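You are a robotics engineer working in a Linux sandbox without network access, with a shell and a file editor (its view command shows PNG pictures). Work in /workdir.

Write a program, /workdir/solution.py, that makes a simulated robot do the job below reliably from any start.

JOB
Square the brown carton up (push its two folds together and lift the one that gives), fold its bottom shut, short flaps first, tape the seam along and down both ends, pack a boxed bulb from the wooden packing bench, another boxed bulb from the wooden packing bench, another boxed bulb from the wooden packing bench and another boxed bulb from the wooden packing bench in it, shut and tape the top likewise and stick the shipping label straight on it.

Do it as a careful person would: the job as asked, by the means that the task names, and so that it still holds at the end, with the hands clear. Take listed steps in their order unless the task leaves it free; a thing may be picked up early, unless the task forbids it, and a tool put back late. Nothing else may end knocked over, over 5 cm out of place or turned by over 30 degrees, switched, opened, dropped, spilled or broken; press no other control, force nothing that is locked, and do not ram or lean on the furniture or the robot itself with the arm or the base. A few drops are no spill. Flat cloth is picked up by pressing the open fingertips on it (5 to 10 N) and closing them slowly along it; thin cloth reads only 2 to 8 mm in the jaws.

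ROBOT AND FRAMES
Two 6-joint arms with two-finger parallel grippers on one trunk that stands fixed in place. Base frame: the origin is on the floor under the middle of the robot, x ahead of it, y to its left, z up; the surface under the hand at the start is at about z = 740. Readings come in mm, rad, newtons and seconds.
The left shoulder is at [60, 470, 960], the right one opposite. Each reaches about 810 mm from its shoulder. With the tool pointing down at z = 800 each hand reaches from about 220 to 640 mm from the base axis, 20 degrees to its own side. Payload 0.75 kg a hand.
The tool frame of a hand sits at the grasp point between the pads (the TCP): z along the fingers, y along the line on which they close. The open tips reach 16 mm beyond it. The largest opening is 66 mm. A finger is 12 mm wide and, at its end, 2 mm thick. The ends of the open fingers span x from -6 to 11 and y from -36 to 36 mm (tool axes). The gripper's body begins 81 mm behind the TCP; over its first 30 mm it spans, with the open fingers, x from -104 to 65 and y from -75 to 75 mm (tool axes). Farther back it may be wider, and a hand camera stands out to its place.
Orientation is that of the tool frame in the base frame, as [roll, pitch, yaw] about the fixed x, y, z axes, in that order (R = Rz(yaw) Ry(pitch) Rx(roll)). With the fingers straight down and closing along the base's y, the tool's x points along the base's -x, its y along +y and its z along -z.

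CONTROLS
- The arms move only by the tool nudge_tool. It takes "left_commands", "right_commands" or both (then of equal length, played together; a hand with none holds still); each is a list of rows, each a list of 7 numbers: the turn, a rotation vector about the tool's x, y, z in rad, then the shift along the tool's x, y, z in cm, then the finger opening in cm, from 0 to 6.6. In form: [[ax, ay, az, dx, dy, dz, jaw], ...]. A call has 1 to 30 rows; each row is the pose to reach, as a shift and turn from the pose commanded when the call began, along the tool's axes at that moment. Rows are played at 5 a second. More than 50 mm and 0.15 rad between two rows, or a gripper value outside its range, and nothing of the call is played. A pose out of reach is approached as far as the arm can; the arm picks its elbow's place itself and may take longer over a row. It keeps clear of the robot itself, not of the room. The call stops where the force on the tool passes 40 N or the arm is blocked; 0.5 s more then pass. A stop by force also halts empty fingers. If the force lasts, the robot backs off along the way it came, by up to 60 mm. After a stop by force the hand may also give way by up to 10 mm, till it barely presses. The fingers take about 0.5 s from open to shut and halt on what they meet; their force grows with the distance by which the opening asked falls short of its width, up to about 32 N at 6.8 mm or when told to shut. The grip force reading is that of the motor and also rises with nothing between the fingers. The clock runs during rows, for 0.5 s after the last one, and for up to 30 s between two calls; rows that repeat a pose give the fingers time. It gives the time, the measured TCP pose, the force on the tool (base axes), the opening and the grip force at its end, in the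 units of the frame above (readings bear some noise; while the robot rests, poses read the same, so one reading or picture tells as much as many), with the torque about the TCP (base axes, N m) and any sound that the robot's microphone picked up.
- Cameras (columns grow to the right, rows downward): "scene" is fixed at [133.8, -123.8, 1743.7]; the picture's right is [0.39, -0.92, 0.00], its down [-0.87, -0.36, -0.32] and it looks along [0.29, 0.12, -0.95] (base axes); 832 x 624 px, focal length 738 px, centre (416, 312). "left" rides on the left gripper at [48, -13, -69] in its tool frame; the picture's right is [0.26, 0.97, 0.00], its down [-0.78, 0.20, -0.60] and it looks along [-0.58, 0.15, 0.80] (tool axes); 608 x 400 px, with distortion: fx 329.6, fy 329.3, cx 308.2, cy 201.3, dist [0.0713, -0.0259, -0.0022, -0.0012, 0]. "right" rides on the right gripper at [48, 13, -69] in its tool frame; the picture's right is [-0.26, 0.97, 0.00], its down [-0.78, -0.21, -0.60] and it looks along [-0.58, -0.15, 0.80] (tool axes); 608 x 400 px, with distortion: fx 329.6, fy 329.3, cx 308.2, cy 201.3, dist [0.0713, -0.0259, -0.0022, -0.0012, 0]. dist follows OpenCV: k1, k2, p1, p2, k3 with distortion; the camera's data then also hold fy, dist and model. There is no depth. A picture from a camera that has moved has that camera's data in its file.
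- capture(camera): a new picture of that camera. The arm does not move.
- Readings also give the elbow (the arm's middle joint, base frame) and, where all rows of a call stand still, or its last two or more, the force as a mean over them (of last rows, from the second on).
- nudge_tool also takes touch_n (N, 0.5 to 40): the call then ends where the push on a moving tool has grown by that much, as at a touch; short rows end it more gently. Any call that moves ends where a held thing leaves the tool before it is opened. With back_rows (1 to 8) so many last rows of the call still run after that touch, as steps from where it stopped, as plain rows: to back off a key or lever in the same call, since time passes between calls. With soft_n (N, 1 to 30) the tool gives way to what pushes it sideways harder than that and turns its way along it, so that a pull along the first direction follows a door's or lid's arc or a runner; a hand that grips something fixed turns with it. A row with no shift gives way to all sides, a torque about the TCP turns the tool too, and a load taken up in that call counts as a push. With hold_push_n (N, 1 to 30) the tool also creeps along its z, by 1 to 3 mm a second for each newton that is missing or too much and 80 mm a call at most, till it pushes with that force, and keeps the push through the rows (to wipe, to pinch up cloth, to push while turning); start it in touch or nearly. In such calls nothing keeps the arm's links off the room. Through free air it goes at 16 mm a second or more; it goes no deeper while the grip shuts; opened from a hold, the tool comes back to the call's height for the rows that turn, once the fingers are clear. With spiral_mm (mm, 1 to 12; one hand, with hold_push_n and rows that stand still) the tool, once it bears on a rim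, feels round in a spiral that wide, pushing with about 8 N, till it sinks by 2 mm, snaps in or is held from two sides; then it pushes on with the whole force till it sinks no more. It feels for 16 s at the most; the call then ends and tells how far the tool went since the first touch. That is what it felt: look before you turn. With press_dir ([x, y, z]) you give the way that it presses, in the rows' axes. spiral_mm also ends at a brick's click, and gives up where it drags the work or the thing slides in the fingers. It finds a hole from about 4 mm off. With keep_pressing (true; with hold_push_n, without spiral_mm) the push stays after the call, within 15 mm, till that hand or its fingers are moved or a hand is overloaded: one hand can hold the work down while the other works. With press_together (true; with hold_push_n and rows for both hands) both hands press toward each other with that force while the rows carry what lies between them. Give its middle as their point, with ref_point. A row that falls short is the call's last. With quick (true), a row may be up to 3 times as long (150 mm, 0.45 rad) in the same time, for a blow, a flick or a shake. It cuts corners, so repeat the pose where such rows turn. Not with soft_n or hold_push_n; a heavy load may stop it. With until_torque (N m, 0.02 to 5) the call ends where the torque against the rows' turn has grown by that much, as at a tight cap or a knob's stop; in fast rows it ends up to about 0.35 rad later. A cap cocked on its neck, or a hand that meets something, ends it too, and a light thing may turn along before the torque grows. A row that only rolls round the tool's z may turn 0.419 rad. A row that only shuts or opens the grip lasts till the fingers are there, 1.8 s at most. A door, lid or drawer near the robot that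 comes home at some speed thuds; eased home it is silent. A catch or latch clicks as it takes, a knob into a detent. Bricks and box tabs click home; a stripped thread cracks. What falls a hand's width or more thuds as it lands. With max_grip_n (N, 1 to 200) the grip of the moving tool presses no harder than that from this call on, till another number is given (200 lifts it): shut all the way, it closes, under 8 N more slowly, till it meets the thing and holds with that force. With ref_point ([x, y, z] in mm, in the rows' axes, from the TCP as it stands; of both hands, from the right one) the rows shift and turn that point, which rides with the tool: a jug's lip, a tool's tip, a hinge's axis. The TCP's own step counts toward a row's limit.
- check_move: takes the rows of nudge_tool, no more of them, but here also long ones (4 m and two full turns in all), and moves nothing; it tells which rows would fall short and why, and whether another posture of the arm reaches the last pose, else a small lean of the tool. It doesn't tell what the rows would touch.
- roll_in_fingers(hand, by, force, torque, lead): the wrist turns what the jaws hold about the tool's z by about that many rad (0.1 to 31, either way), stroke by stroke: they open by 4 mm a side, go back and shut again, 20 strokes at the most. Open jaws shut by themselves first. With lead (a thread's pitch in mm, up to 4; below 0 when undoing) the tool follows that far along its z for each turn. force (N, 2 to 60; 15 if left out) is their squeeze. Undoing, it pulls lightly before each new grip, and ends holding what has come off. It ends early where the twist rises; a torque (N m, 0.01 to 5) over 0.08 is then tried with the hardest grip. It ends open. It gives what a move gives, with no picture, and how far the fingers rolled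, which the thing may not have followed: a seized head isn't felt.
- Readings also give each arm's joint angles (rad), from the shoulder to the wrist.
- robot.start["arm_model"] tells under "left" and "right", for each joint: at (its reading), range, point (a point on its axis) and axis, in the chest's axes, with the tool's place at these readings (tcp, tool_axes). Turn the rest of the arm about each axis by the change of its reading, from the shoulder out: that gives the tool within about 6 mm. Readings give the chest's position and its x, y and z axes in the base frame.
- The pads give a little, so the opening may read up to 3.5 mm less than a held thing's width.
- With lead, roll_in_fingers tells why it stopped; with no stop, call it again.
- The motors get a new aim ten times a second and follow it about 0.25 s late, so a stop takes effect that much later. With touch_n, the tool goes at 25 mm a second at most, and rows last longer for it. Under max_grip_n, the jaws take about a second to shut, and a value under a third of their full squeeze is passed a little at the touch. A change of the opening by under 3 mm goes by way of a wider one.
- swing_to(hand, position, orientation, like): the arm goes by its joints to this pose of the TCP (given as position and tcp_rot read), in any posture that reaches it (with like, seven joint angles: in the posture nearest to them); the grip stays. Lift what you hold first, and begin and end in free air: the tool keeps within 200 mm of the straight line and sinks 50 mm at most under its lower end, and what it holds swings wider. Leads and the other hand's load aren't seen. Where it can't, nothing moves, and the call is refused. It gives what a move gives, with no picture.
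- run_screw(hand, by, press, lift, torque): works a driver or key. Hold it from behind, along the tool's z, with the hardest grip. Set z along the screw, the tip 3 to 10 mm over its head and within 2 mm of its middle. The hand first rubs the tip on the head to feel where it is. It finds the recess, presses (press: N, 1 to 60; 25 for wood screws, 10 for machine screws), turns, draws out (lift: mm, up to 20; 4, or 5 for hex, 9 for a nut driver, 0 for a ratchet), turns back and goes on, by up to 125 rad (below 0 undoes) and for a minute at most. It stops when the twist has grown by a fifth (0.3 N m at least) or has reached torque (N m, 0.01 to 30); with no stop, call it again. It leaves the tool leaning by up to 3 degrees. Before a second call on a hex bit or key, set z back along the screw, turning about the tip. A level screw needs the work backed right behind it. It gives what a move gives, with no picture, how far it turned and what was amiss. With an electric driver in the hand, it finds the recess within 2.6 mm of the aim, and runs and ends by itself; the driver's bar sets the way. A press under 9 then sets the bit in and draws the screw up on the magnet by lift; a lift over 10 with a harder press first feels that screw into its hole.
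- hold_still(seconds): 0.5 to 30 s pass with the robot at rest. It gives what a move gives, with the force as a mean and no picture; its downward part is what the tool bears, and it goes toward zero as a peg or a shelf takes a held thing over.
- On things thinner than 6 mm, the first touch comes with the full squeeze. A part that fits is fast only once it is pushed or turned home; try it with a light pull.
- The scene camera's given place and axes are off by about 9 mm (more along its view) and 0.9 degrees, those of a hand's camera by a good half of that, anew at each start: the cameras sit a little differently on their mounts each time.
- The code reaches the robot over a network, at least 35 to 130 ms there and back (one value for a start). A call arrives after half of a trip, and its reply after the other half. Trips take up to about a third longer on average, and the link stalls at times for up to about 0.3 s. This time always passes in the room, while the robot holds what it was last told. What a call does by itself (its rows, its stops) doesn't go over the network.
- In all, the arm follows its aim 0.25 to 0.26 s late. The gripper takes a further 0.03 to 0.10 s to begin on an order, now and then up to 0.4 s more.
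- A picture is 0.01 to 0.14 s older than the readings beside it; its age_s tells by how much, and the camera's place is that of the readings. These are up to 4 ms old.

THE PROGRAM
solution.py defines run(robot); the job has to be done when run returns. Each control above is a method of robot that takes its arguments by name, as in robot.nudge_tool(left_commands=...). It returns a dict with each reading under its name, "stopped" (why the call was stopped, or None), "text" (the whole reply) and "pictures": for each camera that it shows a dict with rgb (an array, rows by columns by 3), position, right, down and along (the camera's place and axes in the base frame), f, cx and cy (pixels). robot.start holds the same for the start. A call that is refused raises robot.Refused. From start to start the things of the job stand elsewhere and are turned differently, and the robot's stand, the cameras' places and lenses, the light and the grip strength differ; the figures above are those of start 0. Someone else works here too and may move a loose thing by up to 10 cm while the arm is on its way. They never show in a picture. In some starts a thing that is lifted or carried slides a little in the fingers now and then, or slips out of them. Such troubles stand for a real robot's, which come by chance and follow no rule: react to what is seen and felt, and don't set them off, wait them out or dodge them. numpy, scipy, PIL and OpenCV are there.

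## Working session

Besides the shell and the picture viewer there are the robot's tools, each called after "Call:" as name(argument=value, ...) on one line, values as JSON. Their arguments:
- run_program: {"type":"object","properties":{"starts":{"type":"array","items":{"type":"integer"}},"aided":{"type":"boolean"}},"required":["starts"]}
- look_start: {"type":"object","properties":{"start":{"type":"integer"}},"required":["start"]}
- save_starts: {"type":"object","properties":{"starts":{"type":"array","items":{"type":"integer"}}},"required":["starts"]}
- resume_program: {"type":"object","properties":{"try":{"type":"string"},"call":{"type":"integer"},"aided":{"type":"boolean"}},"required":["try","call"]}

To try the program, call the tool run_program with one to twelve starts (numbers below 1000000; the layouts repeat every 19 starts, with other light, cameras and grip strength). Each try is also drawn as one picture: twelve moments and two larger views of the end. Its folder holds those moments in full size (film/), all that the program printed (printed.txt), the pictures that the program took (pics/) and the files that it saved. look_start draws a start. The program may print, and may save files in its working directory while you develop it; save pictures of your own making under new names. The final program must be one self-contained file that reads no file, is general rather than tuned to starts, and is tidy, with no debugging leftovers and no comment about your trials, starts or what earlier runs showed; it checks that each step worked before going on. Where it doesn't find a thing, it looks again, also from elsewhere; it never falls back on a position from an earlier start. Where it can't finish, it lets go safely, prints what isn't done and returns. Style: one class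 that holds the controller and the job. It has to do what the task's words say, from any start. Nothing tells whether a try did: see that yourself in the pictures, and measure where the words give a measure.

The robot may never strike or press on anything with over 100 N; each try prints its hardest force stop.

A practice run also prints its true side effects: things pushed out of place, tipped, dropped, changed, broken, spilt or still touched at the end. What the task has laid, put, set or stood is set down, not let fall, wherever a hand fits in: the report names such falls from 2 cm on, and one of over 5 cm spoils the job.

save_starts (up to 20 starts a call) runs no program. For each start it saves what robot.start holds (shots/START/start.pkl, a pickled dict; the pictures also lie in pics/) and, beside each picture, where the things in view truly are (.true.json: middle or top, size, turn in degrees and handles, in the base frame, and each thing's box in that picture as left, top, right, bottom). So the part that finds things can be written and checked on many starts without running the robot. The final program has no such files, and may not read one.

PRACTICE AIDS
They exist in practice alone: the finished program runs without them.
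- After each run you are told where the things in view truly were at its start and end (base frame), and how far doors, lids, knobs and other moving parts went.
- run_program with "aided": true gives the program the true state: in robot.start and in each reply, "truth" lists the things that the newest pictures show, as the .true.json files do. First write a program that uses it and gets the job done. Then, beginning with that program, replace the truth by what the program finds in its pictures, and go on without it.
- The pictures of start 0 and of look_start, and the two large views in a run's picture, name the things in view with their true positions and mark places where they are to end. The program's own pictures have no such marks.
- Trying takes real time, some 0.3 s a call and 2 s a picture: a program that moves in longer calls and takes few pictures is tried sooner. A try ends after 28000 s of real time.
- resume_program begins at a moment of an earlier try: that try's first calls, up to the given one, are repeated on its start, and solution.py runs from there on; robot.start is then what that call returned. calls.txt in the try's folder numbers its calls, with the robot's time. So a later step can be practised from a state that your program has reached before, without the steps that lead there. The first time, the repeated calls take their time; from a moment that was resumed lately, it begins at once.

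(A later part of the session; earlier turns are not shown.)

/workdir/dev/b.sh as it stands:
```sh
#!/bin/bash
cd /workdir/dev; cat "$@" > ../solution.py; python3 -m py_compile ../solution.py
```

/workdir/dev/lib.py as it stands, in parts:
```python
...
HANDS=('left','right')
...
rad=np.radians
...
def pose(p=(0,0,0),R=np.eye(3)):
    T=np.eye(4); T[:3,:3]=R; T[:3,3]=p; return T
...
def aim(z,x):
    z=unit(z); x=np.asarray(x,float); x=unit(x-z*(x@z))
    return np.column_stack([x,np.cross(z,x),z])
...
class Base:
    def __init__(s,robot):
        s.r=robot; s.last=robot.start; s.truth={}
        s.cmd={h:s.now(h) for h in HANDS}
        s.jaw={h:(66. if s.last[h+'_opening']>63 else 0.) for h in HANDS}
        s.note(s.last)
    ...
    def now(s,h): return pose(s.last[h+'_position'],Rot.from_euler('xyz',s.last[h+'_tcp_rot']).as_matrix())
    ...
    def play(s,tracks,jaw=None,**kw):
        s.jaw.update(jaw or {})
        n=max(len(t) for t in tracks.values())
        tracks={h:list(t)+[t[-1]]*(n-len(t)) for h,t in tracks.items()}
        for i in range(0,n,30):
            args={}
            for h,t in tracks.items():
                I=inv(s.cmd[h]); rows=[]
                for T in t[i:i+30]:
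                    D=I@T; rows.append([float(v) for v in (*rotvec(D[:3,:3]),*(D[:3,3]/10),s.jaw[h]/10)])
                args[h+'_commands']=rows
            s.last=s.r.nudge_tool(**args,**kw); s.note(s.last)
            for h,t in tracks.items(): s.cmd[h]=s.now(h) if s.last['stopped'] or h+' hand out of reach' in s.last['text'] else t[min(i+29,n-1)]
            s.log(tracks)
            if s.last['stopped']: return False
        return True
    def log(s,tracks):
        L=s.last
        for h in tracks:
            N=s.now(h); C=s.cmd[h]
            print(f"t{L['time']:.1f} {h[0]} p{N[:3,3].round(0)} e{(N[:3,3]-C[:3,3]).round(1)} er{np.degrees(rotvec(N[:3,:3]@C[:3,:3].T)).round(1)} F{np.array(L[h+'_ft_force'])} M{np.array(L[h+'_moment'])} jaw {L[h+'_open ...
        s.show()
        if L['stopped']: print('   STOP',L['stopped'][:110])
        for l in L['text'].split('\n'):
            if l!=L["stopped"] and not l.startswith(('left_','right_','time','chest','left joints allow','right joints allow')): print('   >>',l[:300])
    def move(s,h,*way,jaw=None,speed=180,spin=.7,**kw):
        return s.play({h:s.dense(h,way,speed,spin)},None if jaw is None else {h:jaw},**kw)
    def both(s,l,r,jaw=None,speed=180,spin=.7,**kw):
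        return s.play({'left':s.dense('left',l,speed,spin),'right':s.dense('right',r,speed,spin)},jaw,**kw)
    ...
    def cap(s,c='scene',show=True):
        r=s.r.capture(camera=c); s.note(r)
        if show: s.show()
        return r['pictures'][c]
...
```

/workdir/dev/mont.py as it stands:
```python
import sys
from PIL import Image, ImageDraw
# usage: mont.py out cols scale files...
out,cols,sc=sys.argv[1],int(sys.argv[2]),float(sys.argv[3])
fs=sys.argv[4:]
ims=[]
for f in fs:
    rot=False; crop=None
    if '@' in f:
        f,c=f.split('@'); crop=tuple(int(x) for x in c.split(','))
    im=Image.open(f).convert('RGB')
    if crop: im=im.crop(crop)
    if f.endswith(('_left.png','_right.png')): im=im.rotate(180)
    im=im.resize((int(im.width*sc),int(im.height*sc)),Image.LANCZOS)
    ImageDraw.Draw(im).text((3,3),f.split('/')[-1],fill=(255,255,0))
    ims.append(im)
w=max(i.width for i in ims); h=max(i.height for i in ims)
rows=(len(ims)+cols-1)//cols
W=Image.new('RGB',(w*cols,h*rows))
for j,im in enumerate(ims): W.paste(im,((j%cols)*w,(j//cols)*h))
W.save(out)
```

Call:
run_program(starts=[10], aided=true)

```text
start 10: the program ran to its end; ended at 14 s after 10 calls; force stops 0; side effects: bulb carton is still touched; bulb carton back is still touched; picture: runs/007_start10/film.png
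truly, at the start (base frame, mm): brown carton middle [390.0, -40.0, 742.0], turned -90.0 degrees; boxed bulb middle [467.0, 173.0, 764.0], turned 148.0 degrees; brown carton inside top [340.0, -40.0, 823.0], turned -90.0 degrees; boxed bulb middle [309.0, 265.0, 764.0], turned -4.0 degrees; boxed bulb middle [435.0, 264.0, 764.0], turned 5.0 degrees; boxed bulb middle [303.0, 170.0, 764.0], turned 3.0 degrees; shipping label middle [575.0, 215.0, 815.0], turned -90.0 degrees; brown carton left bottom flap middle [298.0, 0.0, 748.0], turned to 0.0 degrees (shut 90.0, open 0.0); brown carton front bottom flap middle [294.0, -40.0, 742.0], turned to 0.0 degrees (shut 90.0, open 0.0); label feeder middle [601.0, 215.0, 777.0], turned -90.0 degrees; brown carton left wall middle [390.0, 0.0, 748.0], turned to 2.0 degrees (shut 90.0, open 0.0); brown carton back bottom flap middle [294.0, -200.0, 751.0], turned to 0.0 degrees (shut 90.0, open 0.0); brown carton back wall middle [390.0, -200.0, 751.0], turned to 178.0 degrees (shut 90.0, open 0.0); brown carton left top flap middle [482.0, 0.0, 748.0], turned to 0.0 degrees (shut 90.0, open 0.0); brown carton front top flap middle [486.0, -40.0, 742.0], turned to 0.0 degrees (shut 90.0, open 0.0); brown carton back top flap middle [486.0, -200.0, 751.0], turned to 0.0 degrees (shut 90.0, open 0.0)
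truly, at the end (base frame, mm): brown carton middle [393.0, -39.0, 747.0], turned -91.0 degrees; boxed bulb middle [467.0, 173.0, 764.0], turned 148.0 degrees; brown carton inside top [344.0, -35.0, 829.0], turned -91.0 degrees; boxed bulb middle [309.0, 265.0, 764.0], turned -4.0 degrees; boxed bulb middle [435.0, 264.0, 764.0], turned 5.0 degrees; boxed bulb middle [303.0, 170.0, 764.0], turned 3.0 degrees; shipping label middle [575.0, 215.0, 815.0], turned -90.0 degrees; brown carton left wall middle [394.0, 2.0, 752.0], turned to 2.0 degrees (shut 90.0, open 0.0); brown carton right wall middle [391.0, -239.0, 758.0], turned to 2.0 degrees (shut 90.0, open 0.0); brown carton left bottom flap middle [301.0, 3.0, 753.0], turned to 0.0 degrees (shut 90.0, open 0.0); brown carton back wall middle [392.0, -198.0, 763.0], turned to 178.0 degrees (shut 90.0, open 0.0); brown carton left top flap middle [486.0, 1.0, 752.0], turned to 0.0 degrees (shut 90.0, open 0.0); red tape gun middle [424.0, -448.0, 769.0], turned 5.0 degrees; brown carton back bottom flap middle [295.0, -197.0, 764.0], turned to 0.0 degrees (shut 90.0, open 0.0); brown carton front bottom flap middle [297.0, -38.0, 748.0], turned to 0.0 degrees (shut 90.0, open 0.0); brown carton back top flap middle [488.0, -199.0, 763.0], turned to 0.0 degrees (shut 90.0, open 0.0)
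truly, parts that move: brown carton left bottom flap turns from 90 (shut) to 0 (open) degrees: 0 at the start, 0 to 0 on the way, 0 at the end; brown carton front bottom flap turns from 90 (shut) to 0 (open) degrees: 0 at the start, 0 to 0 on the way, 0 at the end; brown carton left wall turns from 90 (shut) to 0 (open) degrees: 2 at the start, 2 to 2 on the way, 2 at the end; brown carton back bottom flap turns from 90 (shut) to 0 (open) degrees: 0 at the start, 0 to 0 on the way, 0 at the end; brown carton back wall turns from 90 (shut) to 0 (open) degrees: 178 at the start, 178 to 178 on the way, 178 at the end; brown carton left top flap turns from 90 (shut) to 0 (open) degrees: 0 at the start, 0 to 0 on the way, 0 at the end; brown carton front top flap turns from 90 (shut) to 0 (open) degrees: 0 at the start, 0 to 0 on the way, 0 at the end; brown carton back top flap turns from 90 (shut) to 0 (open) degrees: 0 at the start, 0 to 0 on the way, 0 at the end
t2.6 l p[391. 101. 917.] e[ 1.  -1.3  2.7] er[ 0.2 -0.4 -0.1] F[ 0.  -0.7  1.4] M[ 0.04  0.06 -0.05] jaw 0.0 15.4
t2.6 r p[ 390. -343.  920.] e[0.4 0.5 4. ] er[ 0.8 -0.2 -0.2] F[ 0.4 -1.7  1.9] M[-0.01  0.07  0.05] jaw 0.0 15.5
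   T: bbf=0 brown carton[390.0, -40.0, 742.0] y-90.0 t0 btf=0 bw=178 fbf=0 ftf=0 in[340.0, -40.0, 823.0] y-90.0 lbf=0 ltf=0 lw=2 red tape gun[424.0, -448.0, 769.0] y5.0 t0 shipping label[575.0, 215.0, 815.0] y-90.0 t0
t4.1 l p[391. 101. 785.] e[ 0.6 -1.5  5.4] er[-0.  -0.5 -0.4] F[ 0.3 -0.6  0.1] M[ 0.05  0.03 -0.08] jaw 0.0 16.3
t4.1 r p[ 392. -340.  786.] e[2.1 3.  5.1] er[ 1.  -0.2 -0.2] F[1.5 0.3 0.6] M[-0.01  0.04  0.05] jaw 0.0 15.3
t6.5 l p[389. 102. 760.] e[0. 0. 0.] er[0. 0. 0.] F[-3.1  2.   2.1] M[-0.02 -0.04  0.11] jaw 0.0 16.5
   STOP stopped in row 8 (left hand): the force on the tool changed by as much as was asked; the commanded pose now li
t9.3 r p[ 393. -340.  755.] e[0. 0. 0.] er[0. 0. 0.] F[-0.1  0.3  3.3] M[ 0.02 -0.07 -0.02] jaw 0.0 16.1
   STOP stopped in row 11 (right hand): the force on the tool changed by as much as was asked; the commanded pose now 
t10.8 l p[392.  91. 761.] e[1.7 1.4 3. ] er[0.2 0.  0.5] F[-1.9  2.   1.2] M[-0.03 -0.07  0.06] jaw 0.0 16.6
t10.8 r p[ 386. -328.  755.] e[-3.7 -2.3 -0.7] er[-0.1  0.4  0.1] F[-1.5 -0.2 -0.2] M[ 0.01 -0.04 -0.04] jaw 0.0 16.0
t12.6 l p[397.  89. 760.] e[6.6 9.9 2.3] er[0.5 0.3 1.4] F[-4.   9.2  5.3] M[0.04 0.03 0.09] jaw 0.0 16.3
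t12.6 r p[ 392. -324.  755.] e[  1.7 -18.7  -0.7] er[-0.7  0.2 -1.4] F[ -5.  -10.6   4.2] M[-0.02  0.01  0.09] jaw 0.0 15.3
   T: brown carton[394.0, -39.0, 742.0] y-90.0 t0 in[345.0, -39.0, 824.0] y-90.0
t14.0 r p[ 387. -323.  773.] e[ -2.6 -17.9 -10.5] er[-1.2  1.4 -1.1] F[-1.7 -7.8 -2.2] M[ 0.04 -0.1   0.05] jaw 0.0 15.9
   T: brown carton[393.0, -39.0, 747.0] y-91.0 t2 in[344.0, -35.0, 829.0] y-91.0
```

```bash
cd /workdir/runs/007_start10; ls pics film | tr '\n' ' '; cat calls.txt | tr '\n' ';'; python3 /workdir/dev/mont.py /tmp/a.png 2 1.3 $(ls pics/*_left.png | tail -1) $(ls film/*.png | tail -1)@100,200,708,600
```

```text
film: 00_0s.png 01_0s.png 02_4s.png 03_4s.png 04_4s.png 05_9s.png 06_9s.png 07_14s.png 08_14s.png 09_14s.png 10_14s.png 11_14s.png  pics: 000_left.json 000_left.png 000_right.json 000_right.png 000_scene.json 000_scene.png 003_scene.json 003_scene.png 008_left.json 008_left.png 011_scene.json 011_scene.png 1 2.6 s nudge_tool;2 4.1 s nudge_tool;3 4.2 s capture;4 6.5 s nudge_tool;5 9.3 s nudge_tool;6 10.8 s nudge_tool;7 10.9 s capture;8 12.6 s nudge_tool;9 14.0 s nudge_tool;10 14.2 s capture;
```

View /tmp/a.png

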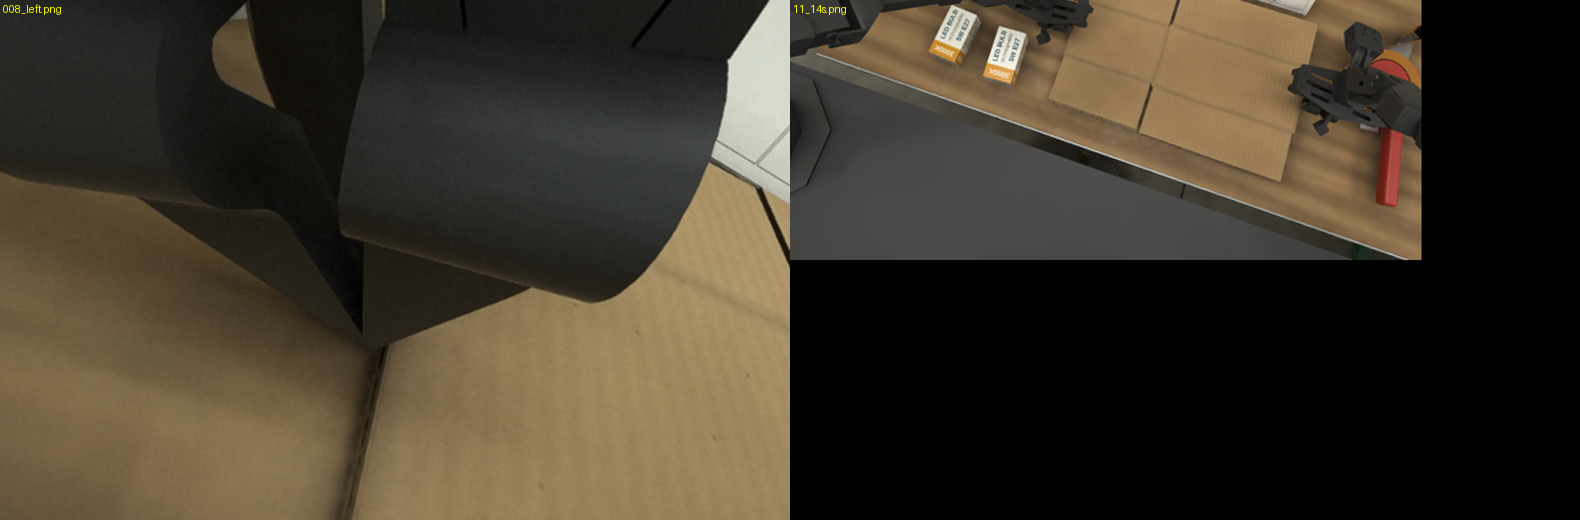

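```bash
cd /workdir; cat >> dev/lib.py <<'EOF'
def sh(T,d): 
    T=T.copy(); T[:3,3]+=d; return T
EOF
cat > dev/e1.py <<'EOF'
def run(robot):
    s=Base(robot)
    s.cap()
    for k in range(6):
        ok=s.both([sh(s.cmd['left'],[0,-5,0])],[sh(s.cmd['right'],[0,8,0])],speed=20)
        if not ok or s.truth['left wall']['now']>4: break
    for k in range(4):
        s.move('right',sh(s.cmd['right'],[0,2,6]),speed=20)
        if s.truth['left wall']['now']>8: break
EOF
dev/b.sh lib.py e1.py
```

```text
(no output)
```

Call:
resume_program(try="007_start10", call=8, aided=true)

```text
start 10: the program ran to its end; ended at 22 s after 10 calls; force stops 1, the hardest at 42 N; side effects: bulb carton is still touched; picture: runs/008_start10/film.png
truly, at the start (base frame, mm): brown carton middle [390.0, -40.0, 742.0], turned -90.0 degrees; boxed bulb middle [467.0, 173.0, 764.0], turned 148.0 degrees; brown carton inside top [340.0, -40.0, 823.0], turned -90.0 degrees; boxed bulb middle [309.0, 265.0, 764.0], turned -4.0 degrees; boxed bulb middle [435.0, 264.0, 764.0], turned 5.0 degrees; boxed bulb middle [303.0, 170.0, 764.0], turned 3.0 degrees; shipping label middle [575.0, 215.0, 815.0], turned -90.0 degrees; brown carton left bottom flap middle [298.0, 0.0, 748.0], turned to 0.0 degrees (shut 90.0, open 0.0); brown carton front bottom flap middle [294.0, -40.0, 742.0], turned to 0.0 degrees (shut 90.0, open 0.0); label feeder middle [601.0, 215.0, 777.0], turned -90.0 degrees; brown carton left wall middle [390.0, 0.0, 748.0], turned to 2.0 degrees (shut 90.0, open 0.0); brown carton back bottom flap middle [294.0, -200.0, 751.0], turned to 0.0 degrees (shut 90.0, open 0.0); brown carton back wall middle [390.0, -200.0, 751.0], turned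 to 178.0 degrees (shut 90.0, open 0.0); brown carton left top flap middle [482.0, 0.0, 748.0], turned to 0.0 degrees (shut 90.0, open 0.0); brown carton front top flap middle [486.0, -40.0, 742.0], turned to 0.0 degrees (shut 90.0, open 0.0); brown carton back top flap middle [486.0, -200.0, 751.0], turned to 0.0 degrees (shut 90.0, open 0.0)
truly, at the end (base frame, mm): boxed bulb middle [467.0, 173.0, 764.0], turned 148.0 degrees; brown carton inside top [361.0, -35.0, 823.0], turned -91.0 degrees; boxed bulb middle [309.0, 265.0, 764.0], turned -4.0 degrees; boxed bulb middle [435.0, 264.0, 764.0], turned 5.0 degrees; boxed bulb middle [303.0, 170.0, 764.0], turned 3.0 degrees; shipping label middle [575.0, 215.0, 815.0], turned -90.0 degrees; brown carton right wall middle [406.0, -236.0, 745.0], turned to 2.0 degrees (shut 90.0, open 0.0); brown carton left wall middle [411.0, 4.0, 748.0], turned to 2.0 degrees (shut 90.0, open 0.0); brown carton back wall middle [407.0, -196.0, 751.0], turned to 178.0 degrees (shut 90.0, open 0.0); brown carton left bottom flap middle [319.0, 6.0, 748.0], turned to 0.0 degrees (shut 90.0, open 0.0); brown carton left top flap middle [504.0, 2.0, 748.0], turned to 0.0 degrees (shut 90.0, open 0.0); red tape gun middle [424.0, -448.0, 769.0], turned 5.0 degrees; brown carton back bottom flap middle [311.0, -194.0, 751.0], turned to 0.0 degrees (shut 90.0, open 0.0); brown carton front bottom flap middle [314.0, -34.0, 742.0], turned to 0.1 degrees (shut 90.0, open 0.0); brown carton front top flap middle [507.0, -38.0, 742.0], turned to -0.0 degrees (shut 90.0, open 0.0); brown carton back top flap middle [504.0, -198.0, 751.0], turned to 0.0 degrees (shut 90.0, open 0.0)
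truly, parts that move: brown carton left bottom flap turns from 90 (shut) to 0 (open) degrees: 0 at the start, 0 to 0 on the way, 0 at the end; brown carton front bottom flap turns from 90 (shut) to 0 (open) degrees: 0 at the start, 0 to 0.1 on the way, 0.1 at the end; brown carton left wall turns from 90 (shut) to 0 (open) degrees: 2 at the start, 2 to 2 on the way, 2 at the end; brown carton back bottom flap turns from 90 (shut) to 0 (open) degrees: 0 at the start, 0 to 0 on the way, 0 at the end; brown carton back wall turns from 90 (shut) to 0 (open) degrees: 178 at the start, 178 to 178 on the way, 178 at the end; brown carton left top flap turns from 90 (shut) to 0 (open) degrees: 0 at the start, 0 to 0 on the way, 0 at the end; brown carton front top flap turns from 90 (shut) to 0 (open) degrees: 0 at the start, 0 to 0 on the way, -0 at the end; brown carton back top flap turns from 90 (shut) to 0 (open) degrees: 0 at the start, 0 to 0 on the way, 0 at the end
l p[399.  89. 760.] e[2.3 5.  0. ] er[0.3 0.2 0.4] F[-7.4 16.   9.9] M[0.13 0.06 0.03] jaw 0.0 16.3
t13.8 r p[ 394. -324.  756.] e[ 3.1 -7.8  0. ] er[-0.2 -0.1 -0.4] F[ -4.2 -14.9   5.1] M[ 0.   -0.09  0.14] jaw 0.0 15.2
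   T: brown carton[397.0, -39.0, 742.0] y-90.0 t0 in[347.0, -39.0, 824.0] y-90.0
t14.8 l p[402.  89. 760.] e[ 5.7 10.3  0. ] er[0.5 0.2 0.8] F[-9.2 21.  13.3] M[0.16 0.1  0.07] jaw 0.0 16.5
t14.8 r p[ 397. -323.  756.] e[  5.3 -15.1  -0.1] er[-0.5  0.  -0.8] F[ -7.5 -19.9  10.3] M[ 0.03 -0.05  0.17] jaw 0.0 15.0
   T: brown carton[400.0, -38.0, 742.0] y-90.0 t0 in[350.0, -38.0, 824.0] y-90.0
t15.9 l p[407.  90. 760.] e[10.2 15.6  0.1] er[0.7 0.3 1.1] F[-9.2 23.5 16. ] M[ 0.16  0.17 -0.03] jaw 0.0 16.5
t15.9 r p[ 398. -323.  755.] e[  7.2 -22.8  -0.5] er[-0.7  0.1 -1.4] F[ -7.2 -23.9  12.2] M[0.   0.04 0.24] jaw 0.0 15.5
   T: brown carton[403.0, -38.0, 742.0] y-90.0 t0 in[354.0, -38.0, 824.0] y-90.0
t16.9 l p[410.  90. 760.] e[13.6 20.7  0. ] er[1.  0.3 1.4] F[-9.6 26.9 17.1] M[ 0.17  0.17 -0.04] jaw 0.0 16.7
t16.9 r p[ 399. -323.  755.] e[  7.7 -30.6  -0.6] er[-1.   0.6 -1.6] F[-12.4 -29.6  19.9] M[-0.04  0.01  0.25] jaw 0.0 15.5
   T: brown carton[406.0, -38.0, 742.0] y-91.0 t0 in[356.0, -37.0, 824.0] y-91.0
t18.0 l p[419.  96. 760.] e[0. 0. 0.] er[0. 0. 0.] F[ 1.9  0.5 -0.5] M[-0.02  0.06 -0.05] jaw 0.0 16.2
t18.0 r p[ 399. -321.  756.] e[0. 0. 0.] er[0. 0. 0.] F[-1.2  0.   1.1] M[-0.01  0.04 -0.01] jaw 0.0 0.1
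   T: brown carton[412.0, -32.0, 742.0] y-92.0 t0 ftf=-0 in[363.0, -30.0, 823.0] y-92.0
   STOP stopped in row 2 (right hand): the force on the tool passed its limit at 42 N (the readings are from after the
   >> stops so far: 1, the hardest at 42 N
t19.0 r p[ 398. -322.  756.] e[-1.6 -3.  -6.1] er[-0.3  0.5 -0.5] F[ 0.2  0.1 -1.1] M[ 0.04 -0.06 -0.03] jaw 0.0 0.0
   T: brown carton[410.0, -36.0, 742.0] y-91.0 t0 in[361.0, -35.0, 823.0] y-91.0
   >> stops so far: 1, the hardest at 42 N
t20.0 r p[ 396. -321.  760.] e[-2.9 -4.1 -7.6] er[-0.3  0.8 -0.5] F[ 0.7  0.7 -2.7] M[ 0.01 -0.06 -0.02] jaw 0.0 0.1
   >> stops so far: 1, the hardest at 42 N
t21.1 r p[ 395. -320.  765.] e[-4.  -4.9 -8.8] er[-0.5  0.9 -0.4] F[ 0.4 -1.3 -3.6] M[ 0.   -0.11  0.  ] jaw 0.0 0.0
   T: in[361.0, -35.0, 824.0] y-91.0
   >> stops so far: 1, the hardest at 42 N
t22.1 r p[ 394. -317.  771.] e[-5.3 -4.1 -8.7] er[-0.5  1.1 -0.3] F[-0.6 -1.2 -2.4] M[ 0.05 -0.07  0.01] jaw 0.0 0.1
   T: in[361.0, -35.0, 823.0] y-91.0
   >> stops so far: 1, the hardest at 42 N
```

```bash
cd /workdir; cat >> dev/lib.py <<'EOF'
def fk(h,q):
    s=-1 if h=='left' else 1
    T=pose([60,-470*s,960.]); P=[]; A=[]
    for qi,ax,off in zip(q,(s*Z,Y,Y,s*Z,Y,s*Z),([0,0,0],[59.55,0,300],[0,0,200],[0,0,100],[0,0,104.7],[0,0,95])):
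        P.append(T[:3,3]); A.append(T[:3,:3]@ax)
        T=T@pose(R=Rot.from_rotvec(ax*qi).as_matrix())@pose(off)
    J=np.array([np.r_[np.cross(a,T[:3,3]-p)/1000,a] for p,a in zip(P,A)]).T
    return T,J
KP=np.array([55.,265,227,12,37,10.4])
def joints(r,h): return np.delete(np.array(r[h+'_joint angles']),2)
def deflect(h,q,F,M=(0,0,0)):
    T,J=fk(h,q); d=J@(J.T@np.r_[F,M]/KP)
    return d[:3]*1000,d[3:]
def lean(T,d):
    return pose(T[:3,3]+d[0],Rot.from_rotvec(d[1]).as_matrix()@T[:3,:3])
EOF
python3 - <<'EOF'
s=open('/workdir/dev/lib.py').read()
s=s.replace("            s.log(tracks)\n","            s.log(tracks); s.rec.append(({h:s.cmd[h].copy() for h in HANDS},{k:v for k,v in s.last.items() if k!='pictures'})); pickle.dump(s.rec,open('rec.pkl','wb'))\n")
s=s.replace("s.truth={}\n","s.truth={}; s.rec=[]\n")
s=s.replace("'right joints allow'","'right joints allow','stops so far'")
open('/workdir/dev/lib.py','w').write(s)
EOF
cat > dev/e1.py <<'EOF'
def run(robot):
    s=Base(robot)
    s.cap()
    s.move('right',sh(s.cmd['right'],[0,0,16]),speed=20)
    for k in range(6):
        dl=deflect('left',joints(s.last,'left'),[0,-4.5,0]); dr=deflect('right',joints(s.last,'right'),[0,4.5,0.15])
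        ok=s.both([lean(s.cmd['left'],dl)],[lean(s.cmd['right'],dr)],speed=20)
        if not ok or s.truth['left wall']['now']>4: break
EOF
dev/b.sh lib.py e1.py
```

```text
(no output)
```

Call:
resume_program(try="007_start10", call=8, aided=true)

```text
start 10: the program ran to its end; ended at 20 s after 5 calls; force stops 0; side effects: bulb carton is still touched; picture: runs/009_start10/film.png
truly, at the start (base frame, mm): brown carton middle [390.0, -40.0, 742.0], turned -90.0 degrees; boxed bulb middle [467.0, 173.0, 764.0], turned 148.0 degrees; brown carton inside top [340.0, -40.0, 823.0], turned -90.0 degrees; boxed bulb middle [309.0, 265.0, 764.0], turned -4.0 degrees; boxed bulb middle [435.0, 264.0, 764.0], turned 5.0 degrees; boxed bulb middle [303.0, 170.0, 764.0], turned 3.0 degrees; shipping label middle [575.0, 215.0, 815.0], turned -90.0 degrees; brown carton left bottom flap middle [298.0, 0.0, 748.0], turned to 0.0 degrees (shut 90.0, open 0.0); brown carton front bottom flap middle [294.0, -40.0, 742.0], turned to 0.0 degrees (shut 90.0, open 0.0); label feeder middle [601.0, 215.0, 777.0], turned -90.0 degrees; brown carton left wall middle [390.0, 0.0, 748.0], turned to 2.0 degrees (shut 90.0, open 0.0); brown carton back bottom flap middle [294.0, -200.0, 751.0], turned to 0.0 degrees (shut 90.0, open 0.0); brown carton back wall middle [390.0, -200.0, 751.0], turned to 178.0 degrees (shut 90.0, open 0.0); brown carton left top flap middle [482.0, 0.0, 748.0], turned to 0.0 degrees (shut 90.0, open 0.0); brown carton front top flap middle [486.0, -40.0, 742.0], turned to 0.0 degrees (shut 90.0, open 0.0); brown carton back top flap middle [486.0, -200.0, 751.0], turned to 0.0 degrees (shut 90.0, open 0.0)
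truly, at the end (base frame, mm): brown carton middle [400.0, -37.0, 742.0], turned -91.0 degrees; boxed bulb middle [467.0, 173.0, 764.0], turned 148.0 degrees; brown carton inside top [351.0, -36.0, 824.0], turned -91.0 degrees; boxed bulb middle [309.0, 265.0, 764.0], turned -4.0 degrees; boxed bulb middle [435.0, 264.0, 764.0], turned 5.0 degrees; boxed bulb middle [303.0, 170.0, 764.0], turned 3.0 degrees; shipping label middle [575.0, 215.0, 815.0], turned -90.0 degrees; brown carton left wall middle [401.0, 4.0, 753.0], turned to 5.2 degrees (shut 90.0, open 0.0); brown carton right wall middle [397.0, -237.0, 749.0], turned to 5.2 degrees (shut 90.0, open 0.0); brown carton left bottom flap middle [308.0, 5.0, 754.0], turned to 0.0 degrees (shut 90.0, open 0.0); brown carton back wall middle [398.0, -196.0, 761.0], turned to 174.8 degrees (shut 90.0, open 0.0); brown carton left top flap middle [493.0, 3.0, 753.0], turned to 0.0 degrees (shut 90.0, open 0.0); red tape gun middle [424.0, -448.0, 769.0], turned 5.0 degrees; brown carton back bottom flap middle [302.0, -194.0, 761.0], turned to 0.0 degrees (shut 90.0, open 0.0); brown carton front bottom flap middle [304.0, -35.0, 743.0], turned to 0.0 degrees (shut 90.0, open 0.0); brown carton back top flap middle [494.0, -197.0, 760.0], turned to 0.0 degrees (shut 90.0, open 0.0)
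truly, parts that move: brown carton left bottom flap turns from 90 (shut) to 0 (open) degrees: 0 at the start, 0 to 0 on the way, 0 at the end; brown carton front bottom flap turns from 90 (shut) to 0 (open) degrees: 0 at the start, 0 to 0 on the way, 0 at the end; brown carton left wall turns from 90 (shut) to 0 (open) degrees: 2 at the start, 2 to 5.2 on the way, 5.2 at the end; brown carton back bottom flap turns from 90 (shut) to 0 (open) degrees: 0 at the start, 0 to 0 on the way, 0 at the end; brown carton back wall turns from 90 (shut) to 0 (open) degrees: 178 at the start, 174.8 to 178 on the way, 174.8 at the end; brown carton left top flap turns from 90 (shut) to 0 (open) degrees: 0 at the start, 0 to 0 on the way, 0 at the end; brown carton front top flap turns from 90 (shut) to 0 (open) degrees: 0 at the start, 0 to 0 on the way, 0 at the end; brown carton back top flap turns from 90 (shut) to 0 (open) degrees: 0 at the start, 0 to 0 on the way, 0 at the end
   T: bbf=0 brown carton[394.0, -39.0, 742.0] y-90.0 t0 btf=0 bw=178 fbf=0 in[345.0, -39.0, 824.0] y-90.0 lbf=0 ltf=0 lw=2 red tape gun[424.0, -448.0, 769.0] y5.0 t0 rw=2 shipping label[575.0, 215.0, 815.0] y-90.0 t0
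t14.2 r p[ 387. -324.  762.] e[-3.9  0.2 -9.9] er[-0.5  1.2  0.2] F[ 0.3 -8.6 -2.3] M[-0.01 -0.09 -0.01] jaw 0.0 16.0
   T: brown carton[393.0, -39.0, 744.0] y-91.0 t1 in[344.0, -37.0, 826.0] y-91.0
t15.8 l p[400.  91. 760.] e[12.2 15.7 -4.1] er[ 0.9 -0.2  0.9] F[-1.8 17.1  5.4] M[ 0.27  0.1  -0.16] jaw 0.0 15.9
t15.8 r p[ 388. -322.  763.] e[ -1.  -11.4 -10.1] er[-1.5  1.2  0.5] F[ -1.3 -16.   -1.3] M[-0.1  -0.11  0.25] jaw 0.0 15.2
   T: brown carton[396.0, -37.0, 744.0] y-91.0 t1 in[347.0, -35.0, 826.0] y-91.0
t17.5 l p[402.  92. 760.] e[23.3 31.1 -7.9] er[ 1.8 -0.2  2. ] F[-3.4 25.   6.9] M[ 0.34 -0.06 -0.17] jaw 0.0 16.4
t17.5 r p[ 389. -321.  764.] e[  3.1 -24.5 -11.3] er[-2.2  1.  -0.1] F[  0.1 -25.7  -1.2] M[-0.15 -0.1   0.33] jaw 0.0 15.2
   T: brown carton[398.0, -36.0, 745.0] y-91.0 t1 in[349.0, -34.0, 827.0] y-91.0
t19.4 l p[404.  92. 760.] e[0. 0. 0.] er[0. 0. 0.] F[-1.2  1.5  2.1] M[-0.01 -0.05  0.03] jaw 0.0 16.7
t19.4 r p[ 392. -322.  765.] e[0. 0. 0.] er[0. 0. 0.] F[ 0.2 -0.9  0.2] M[ 0.    0.08 -0.02] jaw 0.0 15.3
   T: brown carton[400.0, -37.0, 742.0] y-91.0 t0 bw=175 in[351.0, -36.0, 824.0] y-91.0 lw=5 rw=5
   STOP stopped in row 5 (right hand): the arm was blocked; the commanded pose is now the measured one
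```

```bash
cd /workdir; cat runs/009_start10/calls.txt | tr '\n' ';'; cat > dev/e1.py <<'EOF'
def run(robot):
    s=Base(robot)
    s.cap()
    for k in range(8):
        dl=deflect('left',joints(s.last,'left'),[0,-1.5,0]); dr=deflect('right',joints(s.last,'right'),[0,1.5,0.1])
        ok=s.both([lean(s.cmd['left'],dl)],[lean(s.cmd['right'],dr)],speed=20)
        if not ok or s.truth['left wall']['now']>8: break
    T0=s.now('right'); a0=s.truth['left wall']['now']
    def P(a,push): return sh(T0,[0,160*(np.cos(rad(a0))-np.cos(rad(a)))+push,160*(np.sin(rad(a))-np.sin(rad(a0)))+3])
    for b0,b1 in ((a0,20),(20,40),(40,60),(60,75),(75,90)):
        if b0==60: s.move('left',sh(s.cmd['left'],[0,60,90]))
        s.move('right',*[P(a,10) for a in np.linspace(b0,b1,5)[1:]],speed=60)
    s.cap()
    s.move('right',sh(s.cmd['right'],[0,-80,0]),speed=60)
    robot.hold_still(seconds=5)
    s.cap()
EOF
dev/b.sh lib.py e1.py
```

```text
1 2.6 s nudge_tool;2 4.1 s nudge_tool;3 4.2 s capture;4 6.5 s nudge_tool;5 9.3 s nudge_tool;6 10.8 s nudge_tool;7 10.9 s capture;8 12.6 s nudge_tool;9 12.7 s capture;10 14.2 s nudge_tool;11 15.8 s nudge_tool;12 17.5 s nudge_tool;13 19.4 s nudge_tool;
```

Call:
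resume_program(try="009_start10", call=13, aided=true)

```text
start 10: the program ran to its end; ended at 47 s after 19 calls; force stops 0; side effects: none; picture: runs/010_start10/film.png
truly, at the start (base frame, mm): brown carton middle [390.0, -40.0, 742.0], turned -90.0 degrees; boxed bulb middle [467.0, 173.0, 764.0], turned 148.0 degrees; brown carton inside top [340.0, -40.0, 823.0], turned -90.0 degrees; boxed bulb middle [309.0, 265.0, 764.0], turned -4.0 degrees; boxed bulb middle [435.0, 264.0, 764.0], turned 5.0 degrees; boxed bulb middle [303.0, 170.0, 764.0], turned 3.0 degrees; shipping label middle [575.0, 215.0, 815.0], turned -90.0 degrees; brown carton left bottom flap middle [298.0, 0.0, 748.0], turned to 0.0 degrees (shut 90.0, open 0.0); brown carton front bottom flap middle [294.0, -40.0, 742.0], turned to 0.0 degrees (shut 90.0, open 0.0); label feeder middle [601.0, 215.0, 777.0], turned -90.0 degrees; brown carton left wall middle [390.0, 0.0, 748.0], turned to 2.0 degrees (shut 90.0, open 0.0); brown carton back bottom flap middle [294.0, -200.0, 751.0], turned to 0.0 degrees (shut 90.0, open 0.0); brown carton back wall middle [390.0, -200.0, 751.0], turned to 178.0 degrees (shut 90.0, open 0.0); brown carton left top flap middle [482.0, 0.0, 748.0], turned to 0.0 degrees (shut 90.0, open 0.0); brown carton front top flap middle [486.0, -40.0, 742.0], turned to 0.0 degrees (shut 90.0, open 0.0); brown carton back top flap middle [486.0, -200.0, 751.0], turned to 0.0 degrees (shut 90.0, open 0.0)
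truly, at the end (base frame, mm): brown carton middle [384.0, -19.0, 742.0], turned -92.0 degrees; boxed bulb middle [467.0, 173.0, 764.0], turned 148.0 degrees; brown carton inside top [335.0, -17.0, 823.0], turned -92.0 degrees; boxed bulb middle [309.0, 265.0, 764.0], turned -4.0 degrees; boxed bulb middle [435.0, 264.0, 764.0], turned 5.0 degrees; boxed bulb middle [303.0, 170.0, 764.0], turned 3.0 degrees; shipping label middle [575.0, 215.0, 815.0], turned -90.0 degrees; brown carton left wall middle [386.0, 36.0, 791.0], turned to 34.7 degrees (shut 90.0, open 0.0); brown carton back wall middle [379.0, -150.0, 837.0], turned to 145.3 degrees (shut 90.0, open 0.0); brown carton right wall middle [377.0, -206.0, 788.0], turned to 34.7 degrees (shut 90.0, open 0.0); brown carton left bottom flap middle [294.0, 40.0, 791.0], turned to 0.1 degrees (shut 90.0, open 0.0); brown carton back top flap middle [475.0, -154.0, 837.0], turned to 0.0 degrees (shut 90.0, open 0.0); brown carton left top flap middle [479.0, 32.0, 791.0], turned to 0.1 degrees (shut 90.0, open 0.0); brown carton back bottom flap middle [283.0, -147.0, 837.0], turned to 0.0 degrees (shut 90.0, open 0.0); brown carton right bottom flap middle [284.0, -202.0, 788.0], turned to -0.0 degrees (shut 90.0, open 0.0); brown carton front bottom flap middle [288.0, -15.0, 742.0], turned to 0.4 degrees (shut 90.0, open 0.0)
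truly, parts that move: brown carton left bottom flap turns from 90 (shut) to 0 (open) degrees: 0 at the start, 0 to 0.1 on the way, 0.1 at the end; brown carton front bottom flap turns from 90 (shut) to 0 (open) degrees: 0 at the start, 0 to 0.4 on the way, 0.4 at the end; brown carton left wall turns from 90 (shut) to 0 (open) degrees: 2 at the start, 2 to 100.3 on the way, 34.7 at the end; brown carton back bottom flap turns from 90 (shut) to 0 (open) degrees: 0 at the start, 0 to 0 on the way, 0 at the end; brown carton back wall turns from 90 (shut) to 0 (open) degrees: 178 at the start, 79.7 to 178 on the way, 145.3 at the end; brown carton left top flap turns from 90 (shut) to 0 (open) degrees: 0 at the start, 0 to 0.1 on the way, 0.1 at the end; brown carton front top flap turns from 90 (shut) to 0 (open) degrees: 0 at the start, 0 to 0.6 on the way, 0.6 at the end; brown carton back top flap turns from 90 (shut) to 0 (open) degrees: 0 at the start, 0 to 0 on the way, 0 at the end
6
t26.0 l p[409.  95. 761.] e[22.4 31.5 -7.1] er[ 1.8 -0.4  2. ] F[-0.4 17.  -0.3] M[ 0.24 -0.04 -0.18] jaw 0.0 16.3
t26.0 r p[ 394. -320.  766.] e[  7.2 -25.7  -3.1] er[-1.3 -0.2 -1.2] F[ -1.4 -17.1   1.3] M[-0.12 -0.07  0.21] jaw 0.0 15.2
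   T: brown carton[404.0, -34.0, 743.0] y-91.0 t1
t27.1 l p[410.  95. 762.] e[26.5 36.4 -7.9] er[ 1.9 -0.2  2.5] F[-0.4 19.6  0.4] M[ 0.32  0.03 -0.3 ] jaw 0.0 16.3
t27.1 r p[ 394. -320.  766.] e[  7.7 -30.2  -3.7] er[-1.7 -0.1 -1.4] F[ -2.2 -19.4   1.3] M[-0.05 -0.16  0.22] jaw 0.0 15.3
   T: brown carton[405.0, -34.0, 743.0] y-91.0 t1 in[356.0, -34.0, 825.0] y-91.0
t28.1 l p[410.  95. 762.] e[30.  41.7 -9.2] er[ 2.4 -0.4  2.8] F[-2.3 23.6  0.4] M[ 0.38 -0.01 -0.25] jaw 0.0 16.9
t28.1 r p[ 396. -319.  767.] e[ 10.3 -34.2  -3.9] er[-1.5 -0.3 -1.8] F[ -0.4 -21.3   2.3] M[-0.08  0.04  0.31] jaw 0.0 15.6
   T: brown carton[406.0, -34.0, 743.0] y-91.0 t0 in[356.0, -33.0, 825.0] y-91.0
t30.0 r p[ 399. -326.  798.] e[  3.1 -25.2  -8.9] er[-1.2  0.9 -2.1] F[  0.8 -13.1  -0.7] M[ 0.   -0.13  0.05] jaw 0.0 15.1
   T: brown carton[399.0, -46.0, 743.0] y-89.0 t1 bw=162 ftf=1 in[350.0, -47.0, 826.0] y-89.0 lw=18 rw=18
t32.2 r p[ 404. -301.  848.] e[  8.1 -28.8  -6.4] er[-1.3  0.5 -2.5] F[ -2.  -14.3   4.8] M[-0.11  0.03  0.08] jaw 0.0 16.1
   T: brown carton[400.0, -47.0, 743.0] y-88.0 t1 btf=0 bw=141 in[351.0, -49.0, 825.0] y-88.0 lw=39 rw=39
t34.5 r p[ 405. -247.  895.] e[  9.6 -16.6   4.6] er[-0.3 -0.8 -1.9] F[-3.4 -9.5 11.3] M[0.04 0.03 0.04] jaw 0.0 15.5
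   T: brown carton[401.0, -48.0, 744.0] y-88.0 t1 bw=115 in[352.0, -51.0, 826.0] y-88.0 lw=65 rw=65
t35.9 l p[382. 116. 855.] e[ 1.5  2.9 -6.1] er[0.7 0.4 0.4] F[ 2.1 -1.2 -2.8] M[ 0.01 -0.05  0.08] jaw 0.0 16.7
   T: brown carton[387.0, -7.0, 800.0] y-86.0 t18 bw=112 in[339.0, -36.0, 878.0] y-86.0 lw=68 rw=68
t37.4 r p[ 396. -197.  905.] e[ 0.5 -5.5 -1.2] er[-0.5 -0.1 -0.4] F[-3.  -3.8 -0.7] M[ 0.05 -0.07 -0.02] jaw 0.0 15.0
   T: brown carton[386.0, -4.0, 796.0] y-87.0 t21 bw=96 in[340.0, -36.0, 873.0] y-87.0 lw=84 rw=84
t38.8 r p[ 396. -158.  910.] e[ 0.9 -7.9 -2.3] er[-0.7 -0.  -0.5] F[-2.6 -4.2 -1.3] M[ 0.06 -0.09  0.02] jaw 0.0 15.5
   T: brown carton[387.0, -2.0, 791.0] y-86.0 t23 bw=80 in[342.0, -38.0, 868.0] y-86.0 lw=100 rw=100
   T: rbf=-0 rtf=0
t41.0 r p[ 394. -228.  905.] e[-1.9  2.2 -6.5] er[-0.8  0.7  0.1] F[ 3.1  2.3 -0.9] M[-0.05  0.06  0.04] jaw 0.0 16.0
   T: brown carton[384.0, -19.0, 742.0] y-92.0 t0 bw=145 lw=35 rw=35
   T: in[335.0, -17.0, 823.0] y-92.0
```

```bash
cd /workdir; cat runs/010_start10/calls.txt | tail -12| tr '\n' ';'; cat > dev/e1.py <<'EOF'
def run(robot):
    s=Base(robot)
    s.cap()
    R=aim([0,np.tan(rad(12)),-1],[-1,0,0])
    # relax the left hand
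    s.both([lean(s.cmd['left'],deflect('left',joints(s.last,'left'),[0,8,0]))],[sh(s.cmd['right'],[0,0,0])],speed=20)
    s.move('left',sh(s.cmd['left'],[0,35,0]),speed=40)
    s.move('left',sh(s.cmd['left'],[-30,30,150]),speed=100); s.move('left',sh(s.cmd['left'],[0,150,50]))
    def C(a,dr=0):
        c=np.array(s.truth['right wall']['pivot']); return c+np.array([0,-np.cos(rad(a)),np.sin(rad(a))])*(160+dr)
    ang=lambda: s.truth['left wall']['now']
    off=s.cmd['right'][:3,3]-C(ang()); print(off)
    def arc(a0,a1,dr=0): s.move('right',*[pose(C(a,dr)+off,s.cmd['right'][:3,:3]) for a in np.linspace(a0,a1,6)[1:]],speed=70)
    arc(ang(),90); 
    robot.hold_still(seconds=15)
    arc(90,25)
    arc(25,120)
    arc(120,45)
    arc(45,120)
    s.cap()
EOF
dev/b.sh lib.py e1.py
```

```text
21 27.1 s nudge_tool;22 28.1 s nudge_tool;23 30.0 s nudge_tool;24 32.2 s nudge_tool;25 34.5 s nudge_tool;26 35.9 s nudge_tool;27 37.4 s nudge_tool;28 38.8 s nudge_tool;29 38.9 s capture;30 41.0 s nudge_tool;31 46.6 s hold_still;32 46.8 s capture;
```

Call:
resume_program(try="010_start10", call=25, aided=true)

```text
start 10: the program ran to its end; ended at 78 s after 12 calls; force stops 0; side effects: none; picture: runs/011_start10/film.png
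truly, at the start (base frame, mm): brown carton middle [390.0, -40.0, 742.0], turned -90.0 degrees; boxed bulb middle [467.0, 173.0, 764.0], turned 148.0 degrees; brown carton inside top [340.0, -40.0, 823.0], turned -90.0 degrees; boxed bulb middle [309.0, 265.0, 764.0], turned -4.0 degrees; boxed bulb middle [435.0, 264.0, 764.0], turned 5.0 degrees; boxed bulb middle [303.0, 170.0, 764.0], turned 3.0 degrees; shipping label middle [575.0, 215.0, 815.0], turned -90.0 degrees; brown carton left bottom flap middle [298.0, 0.0, 748.0], turned to 0.0 degrees (shut 90.0, open 0.0); brown carton front bottom flap middle [294.0, -40.0, 742.0], turned to 0.0 degrees (shut 90.0, open 0.0); label feeder middle [601.0, 215.0, 777.0], turned -90.0 degrees; brown carton left wall middle [390.0, 0.0, 748.0], turned to 2.0 degrees (shut 90.0, open 0.0); brown carton back bottom flap middle [294.0, -200.0, 751.0], turned to 0.0 degrees (shut 90.0, open 0.0); brown carton back wall middle [390.0, -200.0, 751.0], turned to 178.0 degrees (shut 90.0, open 0.0); brown carton left top flap middle [482.0, 0.0, 748.0], turned to 0.0 degrees (shut 90.0, open 0.0); brown carton front top flap middle [486.0, -40.0, 742.0], turned to 0.0 degrees (shut 90.0, open 0.0); brown carton back top flap middle [486.0, -200.0, 751.0], turned to 0.0 degrees (shut 90.0, open 0.0)
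truly, at the end (base frame, mm): brown carton middle [347.0, 42.0, 768.0], turned -85.0 degrees; boxed bulb middle [467.0, 173.0, 764.0], turned 148.0 degrees; brown carton inside top [300.0, 20.0, 848.0], turned -85.0 degrees; boxed bulb middle [309.0, 265.0, 764.0], turned -4.0 degrees; boxed bulb middle [435.0, 264.0, 764.0], turned 5.0 degrees; boxed bulb middle [303.0, 170.0, 764.0], turned 3.0 degrees; shipping label middle [575.0, 215.0, 815.0], turned -90.0 degrees; brown carton left wall middle [344.0, 79.0, 804.0], turned to 16.4 degrees (shut 90.0, open 0.0); brown carton left top flap middle [436.0, 87.0, 804.0], turned to -0.3 degrees (shut 90.0, open 0.0); brown carton front top flap middle [443.0, 51.0, 769.0], turned to 1.3 degrees (shut 90.0, open 0.0); brown carton back wall middle [362.0, -118.0, 782.0], turned to 163.6 degrees (shut 90.0, open 0.0); brown carton left bottom flap middle [252.0, 71.0, 804.0], turned to 0.0 degrees (shut 90.0, open 0.0); brown carton back top flap middle [458.0, -109.0, 782.0], turned to -0.1 degrees (shut 90.0, open 0.0); brown carton front bottom flap middle [251.0, 33.0, 769.0], turned to 1.0 degrees (shut 90.0, open 0.0); brown carton back bottom flap middle [266.0, -126.0, 783.0], turned to -0.5 degrees (shut 90.0, open 0.0); label feeder middle [601.0, 215.0, 777.0], turned -90.0 degrees
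truly, parts that move: brown carton left bottom flap turns from 90 (shut) to 0 (open) degrees: 0 at the start, 0 to 0 on the way, 0 at the end; brown carton front bottom flap turns from 90 (shut) to 0 (open) degrees: 0 at the start, 0 to 1 on the way, 1 at the end; brown carton left wall turns from 90 (shut) to 0 (open) degrees: 2 at the start, 2 to 66.3 on the way, 16.4 at the end; brown carton back bottom flap turns from 90 (shut) to 0 (open) degrees: 0 at the start, -0.5 to 0 on the way, -0.5 at the end; brown carton back wall turns from 90 (shut) to 0 (open) degrees: 178 at the start, 113.7 to 178 on the way, 163.6 at the end; brown carton left top flap turns from 90 (shut) to 0 (open) degrees: 0 at the start, -0.3 to 0 on the way, -0.3 at the end; brown carton front top flap turns from 90 (shut) to 0 (open) degrees: 0 at the start, 0 to 1.3 on the way, 1.3 at the end; brown carton back top flap turns from 90 (shut) to 0 (open) degrees: 0 at the start, -0.1 to 0 on the way, -0.1 at the end
   T: bbf=0 brown carton[401.0, -48.0, 744.0] y-88.0 t1 bw=114 fbf=0 ftf=1 lbf=0 ltf=0 lw=66 rbf=-0 rtf=0 rw=66 shipping label[575.0, 215.0, 815.0] y-90.0 t0
t37.0 l p[399.  83. 762.] e[-15.8 -24.7   6.9] er[-1.8  0.  -1.7] F[-1.1  3.1 -1.7] M[ 0.04  0.1  -0.04] jaw 0.0 16.3
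t37.0 r p[ 405. -244.  896.] e[-0.2  2.9  0.9] er[ 0.1 -0.1  0.2] F[ 0.2 -7.1  8. ] M[-0.01  0.07  0.08] jaw 0.0 15.2
t38.7 l p[394. 106. 760.] e[-20.9 -36.5   4.8] er[-2.  -0.1 -2.7] F[ 1.6 -2.6  0.4] M[-0.03  0.07  0.  ] jaw 0.0 16.5
   T: brown carton[395.0, -25.0, 745.0] y-88.0 t1 bw=120 lw=60 rw=60
t40.9 l p[369. 149. 905.] e[-16.1 -23.3   0.3] er[-1.5  0.2 -1.9] F[ 2.9 -1.7 -1.8] M[-0.07 -0.04  0.05] jaw 0.0 16.5
   T: brown carton[374.0, 28.0, 844.0] y-87.0 t20 btf=0 bw=131 in[335.0, -3.0, 926.0] y-87.0 lw=49 rw=49
t42.6 l p[375. 299. 955.] e[ -9.8 -23.7   0.7] er[-2.3 -0.  -1.8] F[ 3.  -0.3  0. ] M[-0.08 -0.08  0.08] jaw 0.0 16.8
   T: bbf=-0 brown carton[347.0, 42.0, 768.0] y-85.0 t13 btf=-0 bw=164 in[300.0, 20.0, 848.0] y-85.0 ltf=-0 lw=16 rbf=1 red tape gun[424.0, -448.0, 769.0] y5.0 t0 rtf=1 rw=16
[ 46.9  -18.11 106.73]
t46.2 r p[ 390.  -78. 1005.] e[-14.8  15.1  -5.1] er[-0.1  0.8  2. ] F[-3.2 -2.7 -2.1] M[ 0.04 -0.03  0.01] jaw 0.0 15.4
   T: ftf=1 lbf=0
t65.5 r p[ 394. -222.  909.] e[-10.4  16.2  -8.3] er[-0.4  1.3  1.9] F[2.  1.9 0.2] M[-0.08  0.06  0.04] jaw 0.0 16.0
   T: rbf=1 red tape gun[424.0, -448.0, 769.0] y5.0 t0
t70.2 r p[387.   1. 982.] e[-17.5  14.4  -6.1] er[-0.3  0.8  1.8] F[-4.  -4.6 -2.6] M[ 0.08 -0.03  0.  ] jaw 0.0 16.3
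   T: fbf=1 ftf=1 lbf=0
t73.9 r p[ 395. -189.  951.] e[-10.2  17.4 -11.8] er[-0.7  1.6  1.9] F[4.3 1.7 0.6] M[-0.06  0.03  0.02] jaw 0.0 15.5
   T: rbf=1 rtf=1
t77.6 r p[388.   1. 982.] e[-16.7  14.1  -5.8] er[-0.3  0.8  1.8] F[-3.2 -4.9 -1.6] M[ 0.09 -0.07 -0.01] jaw 0.0 15.5
   T: fbf=1 ftf=1 lbf=0
```

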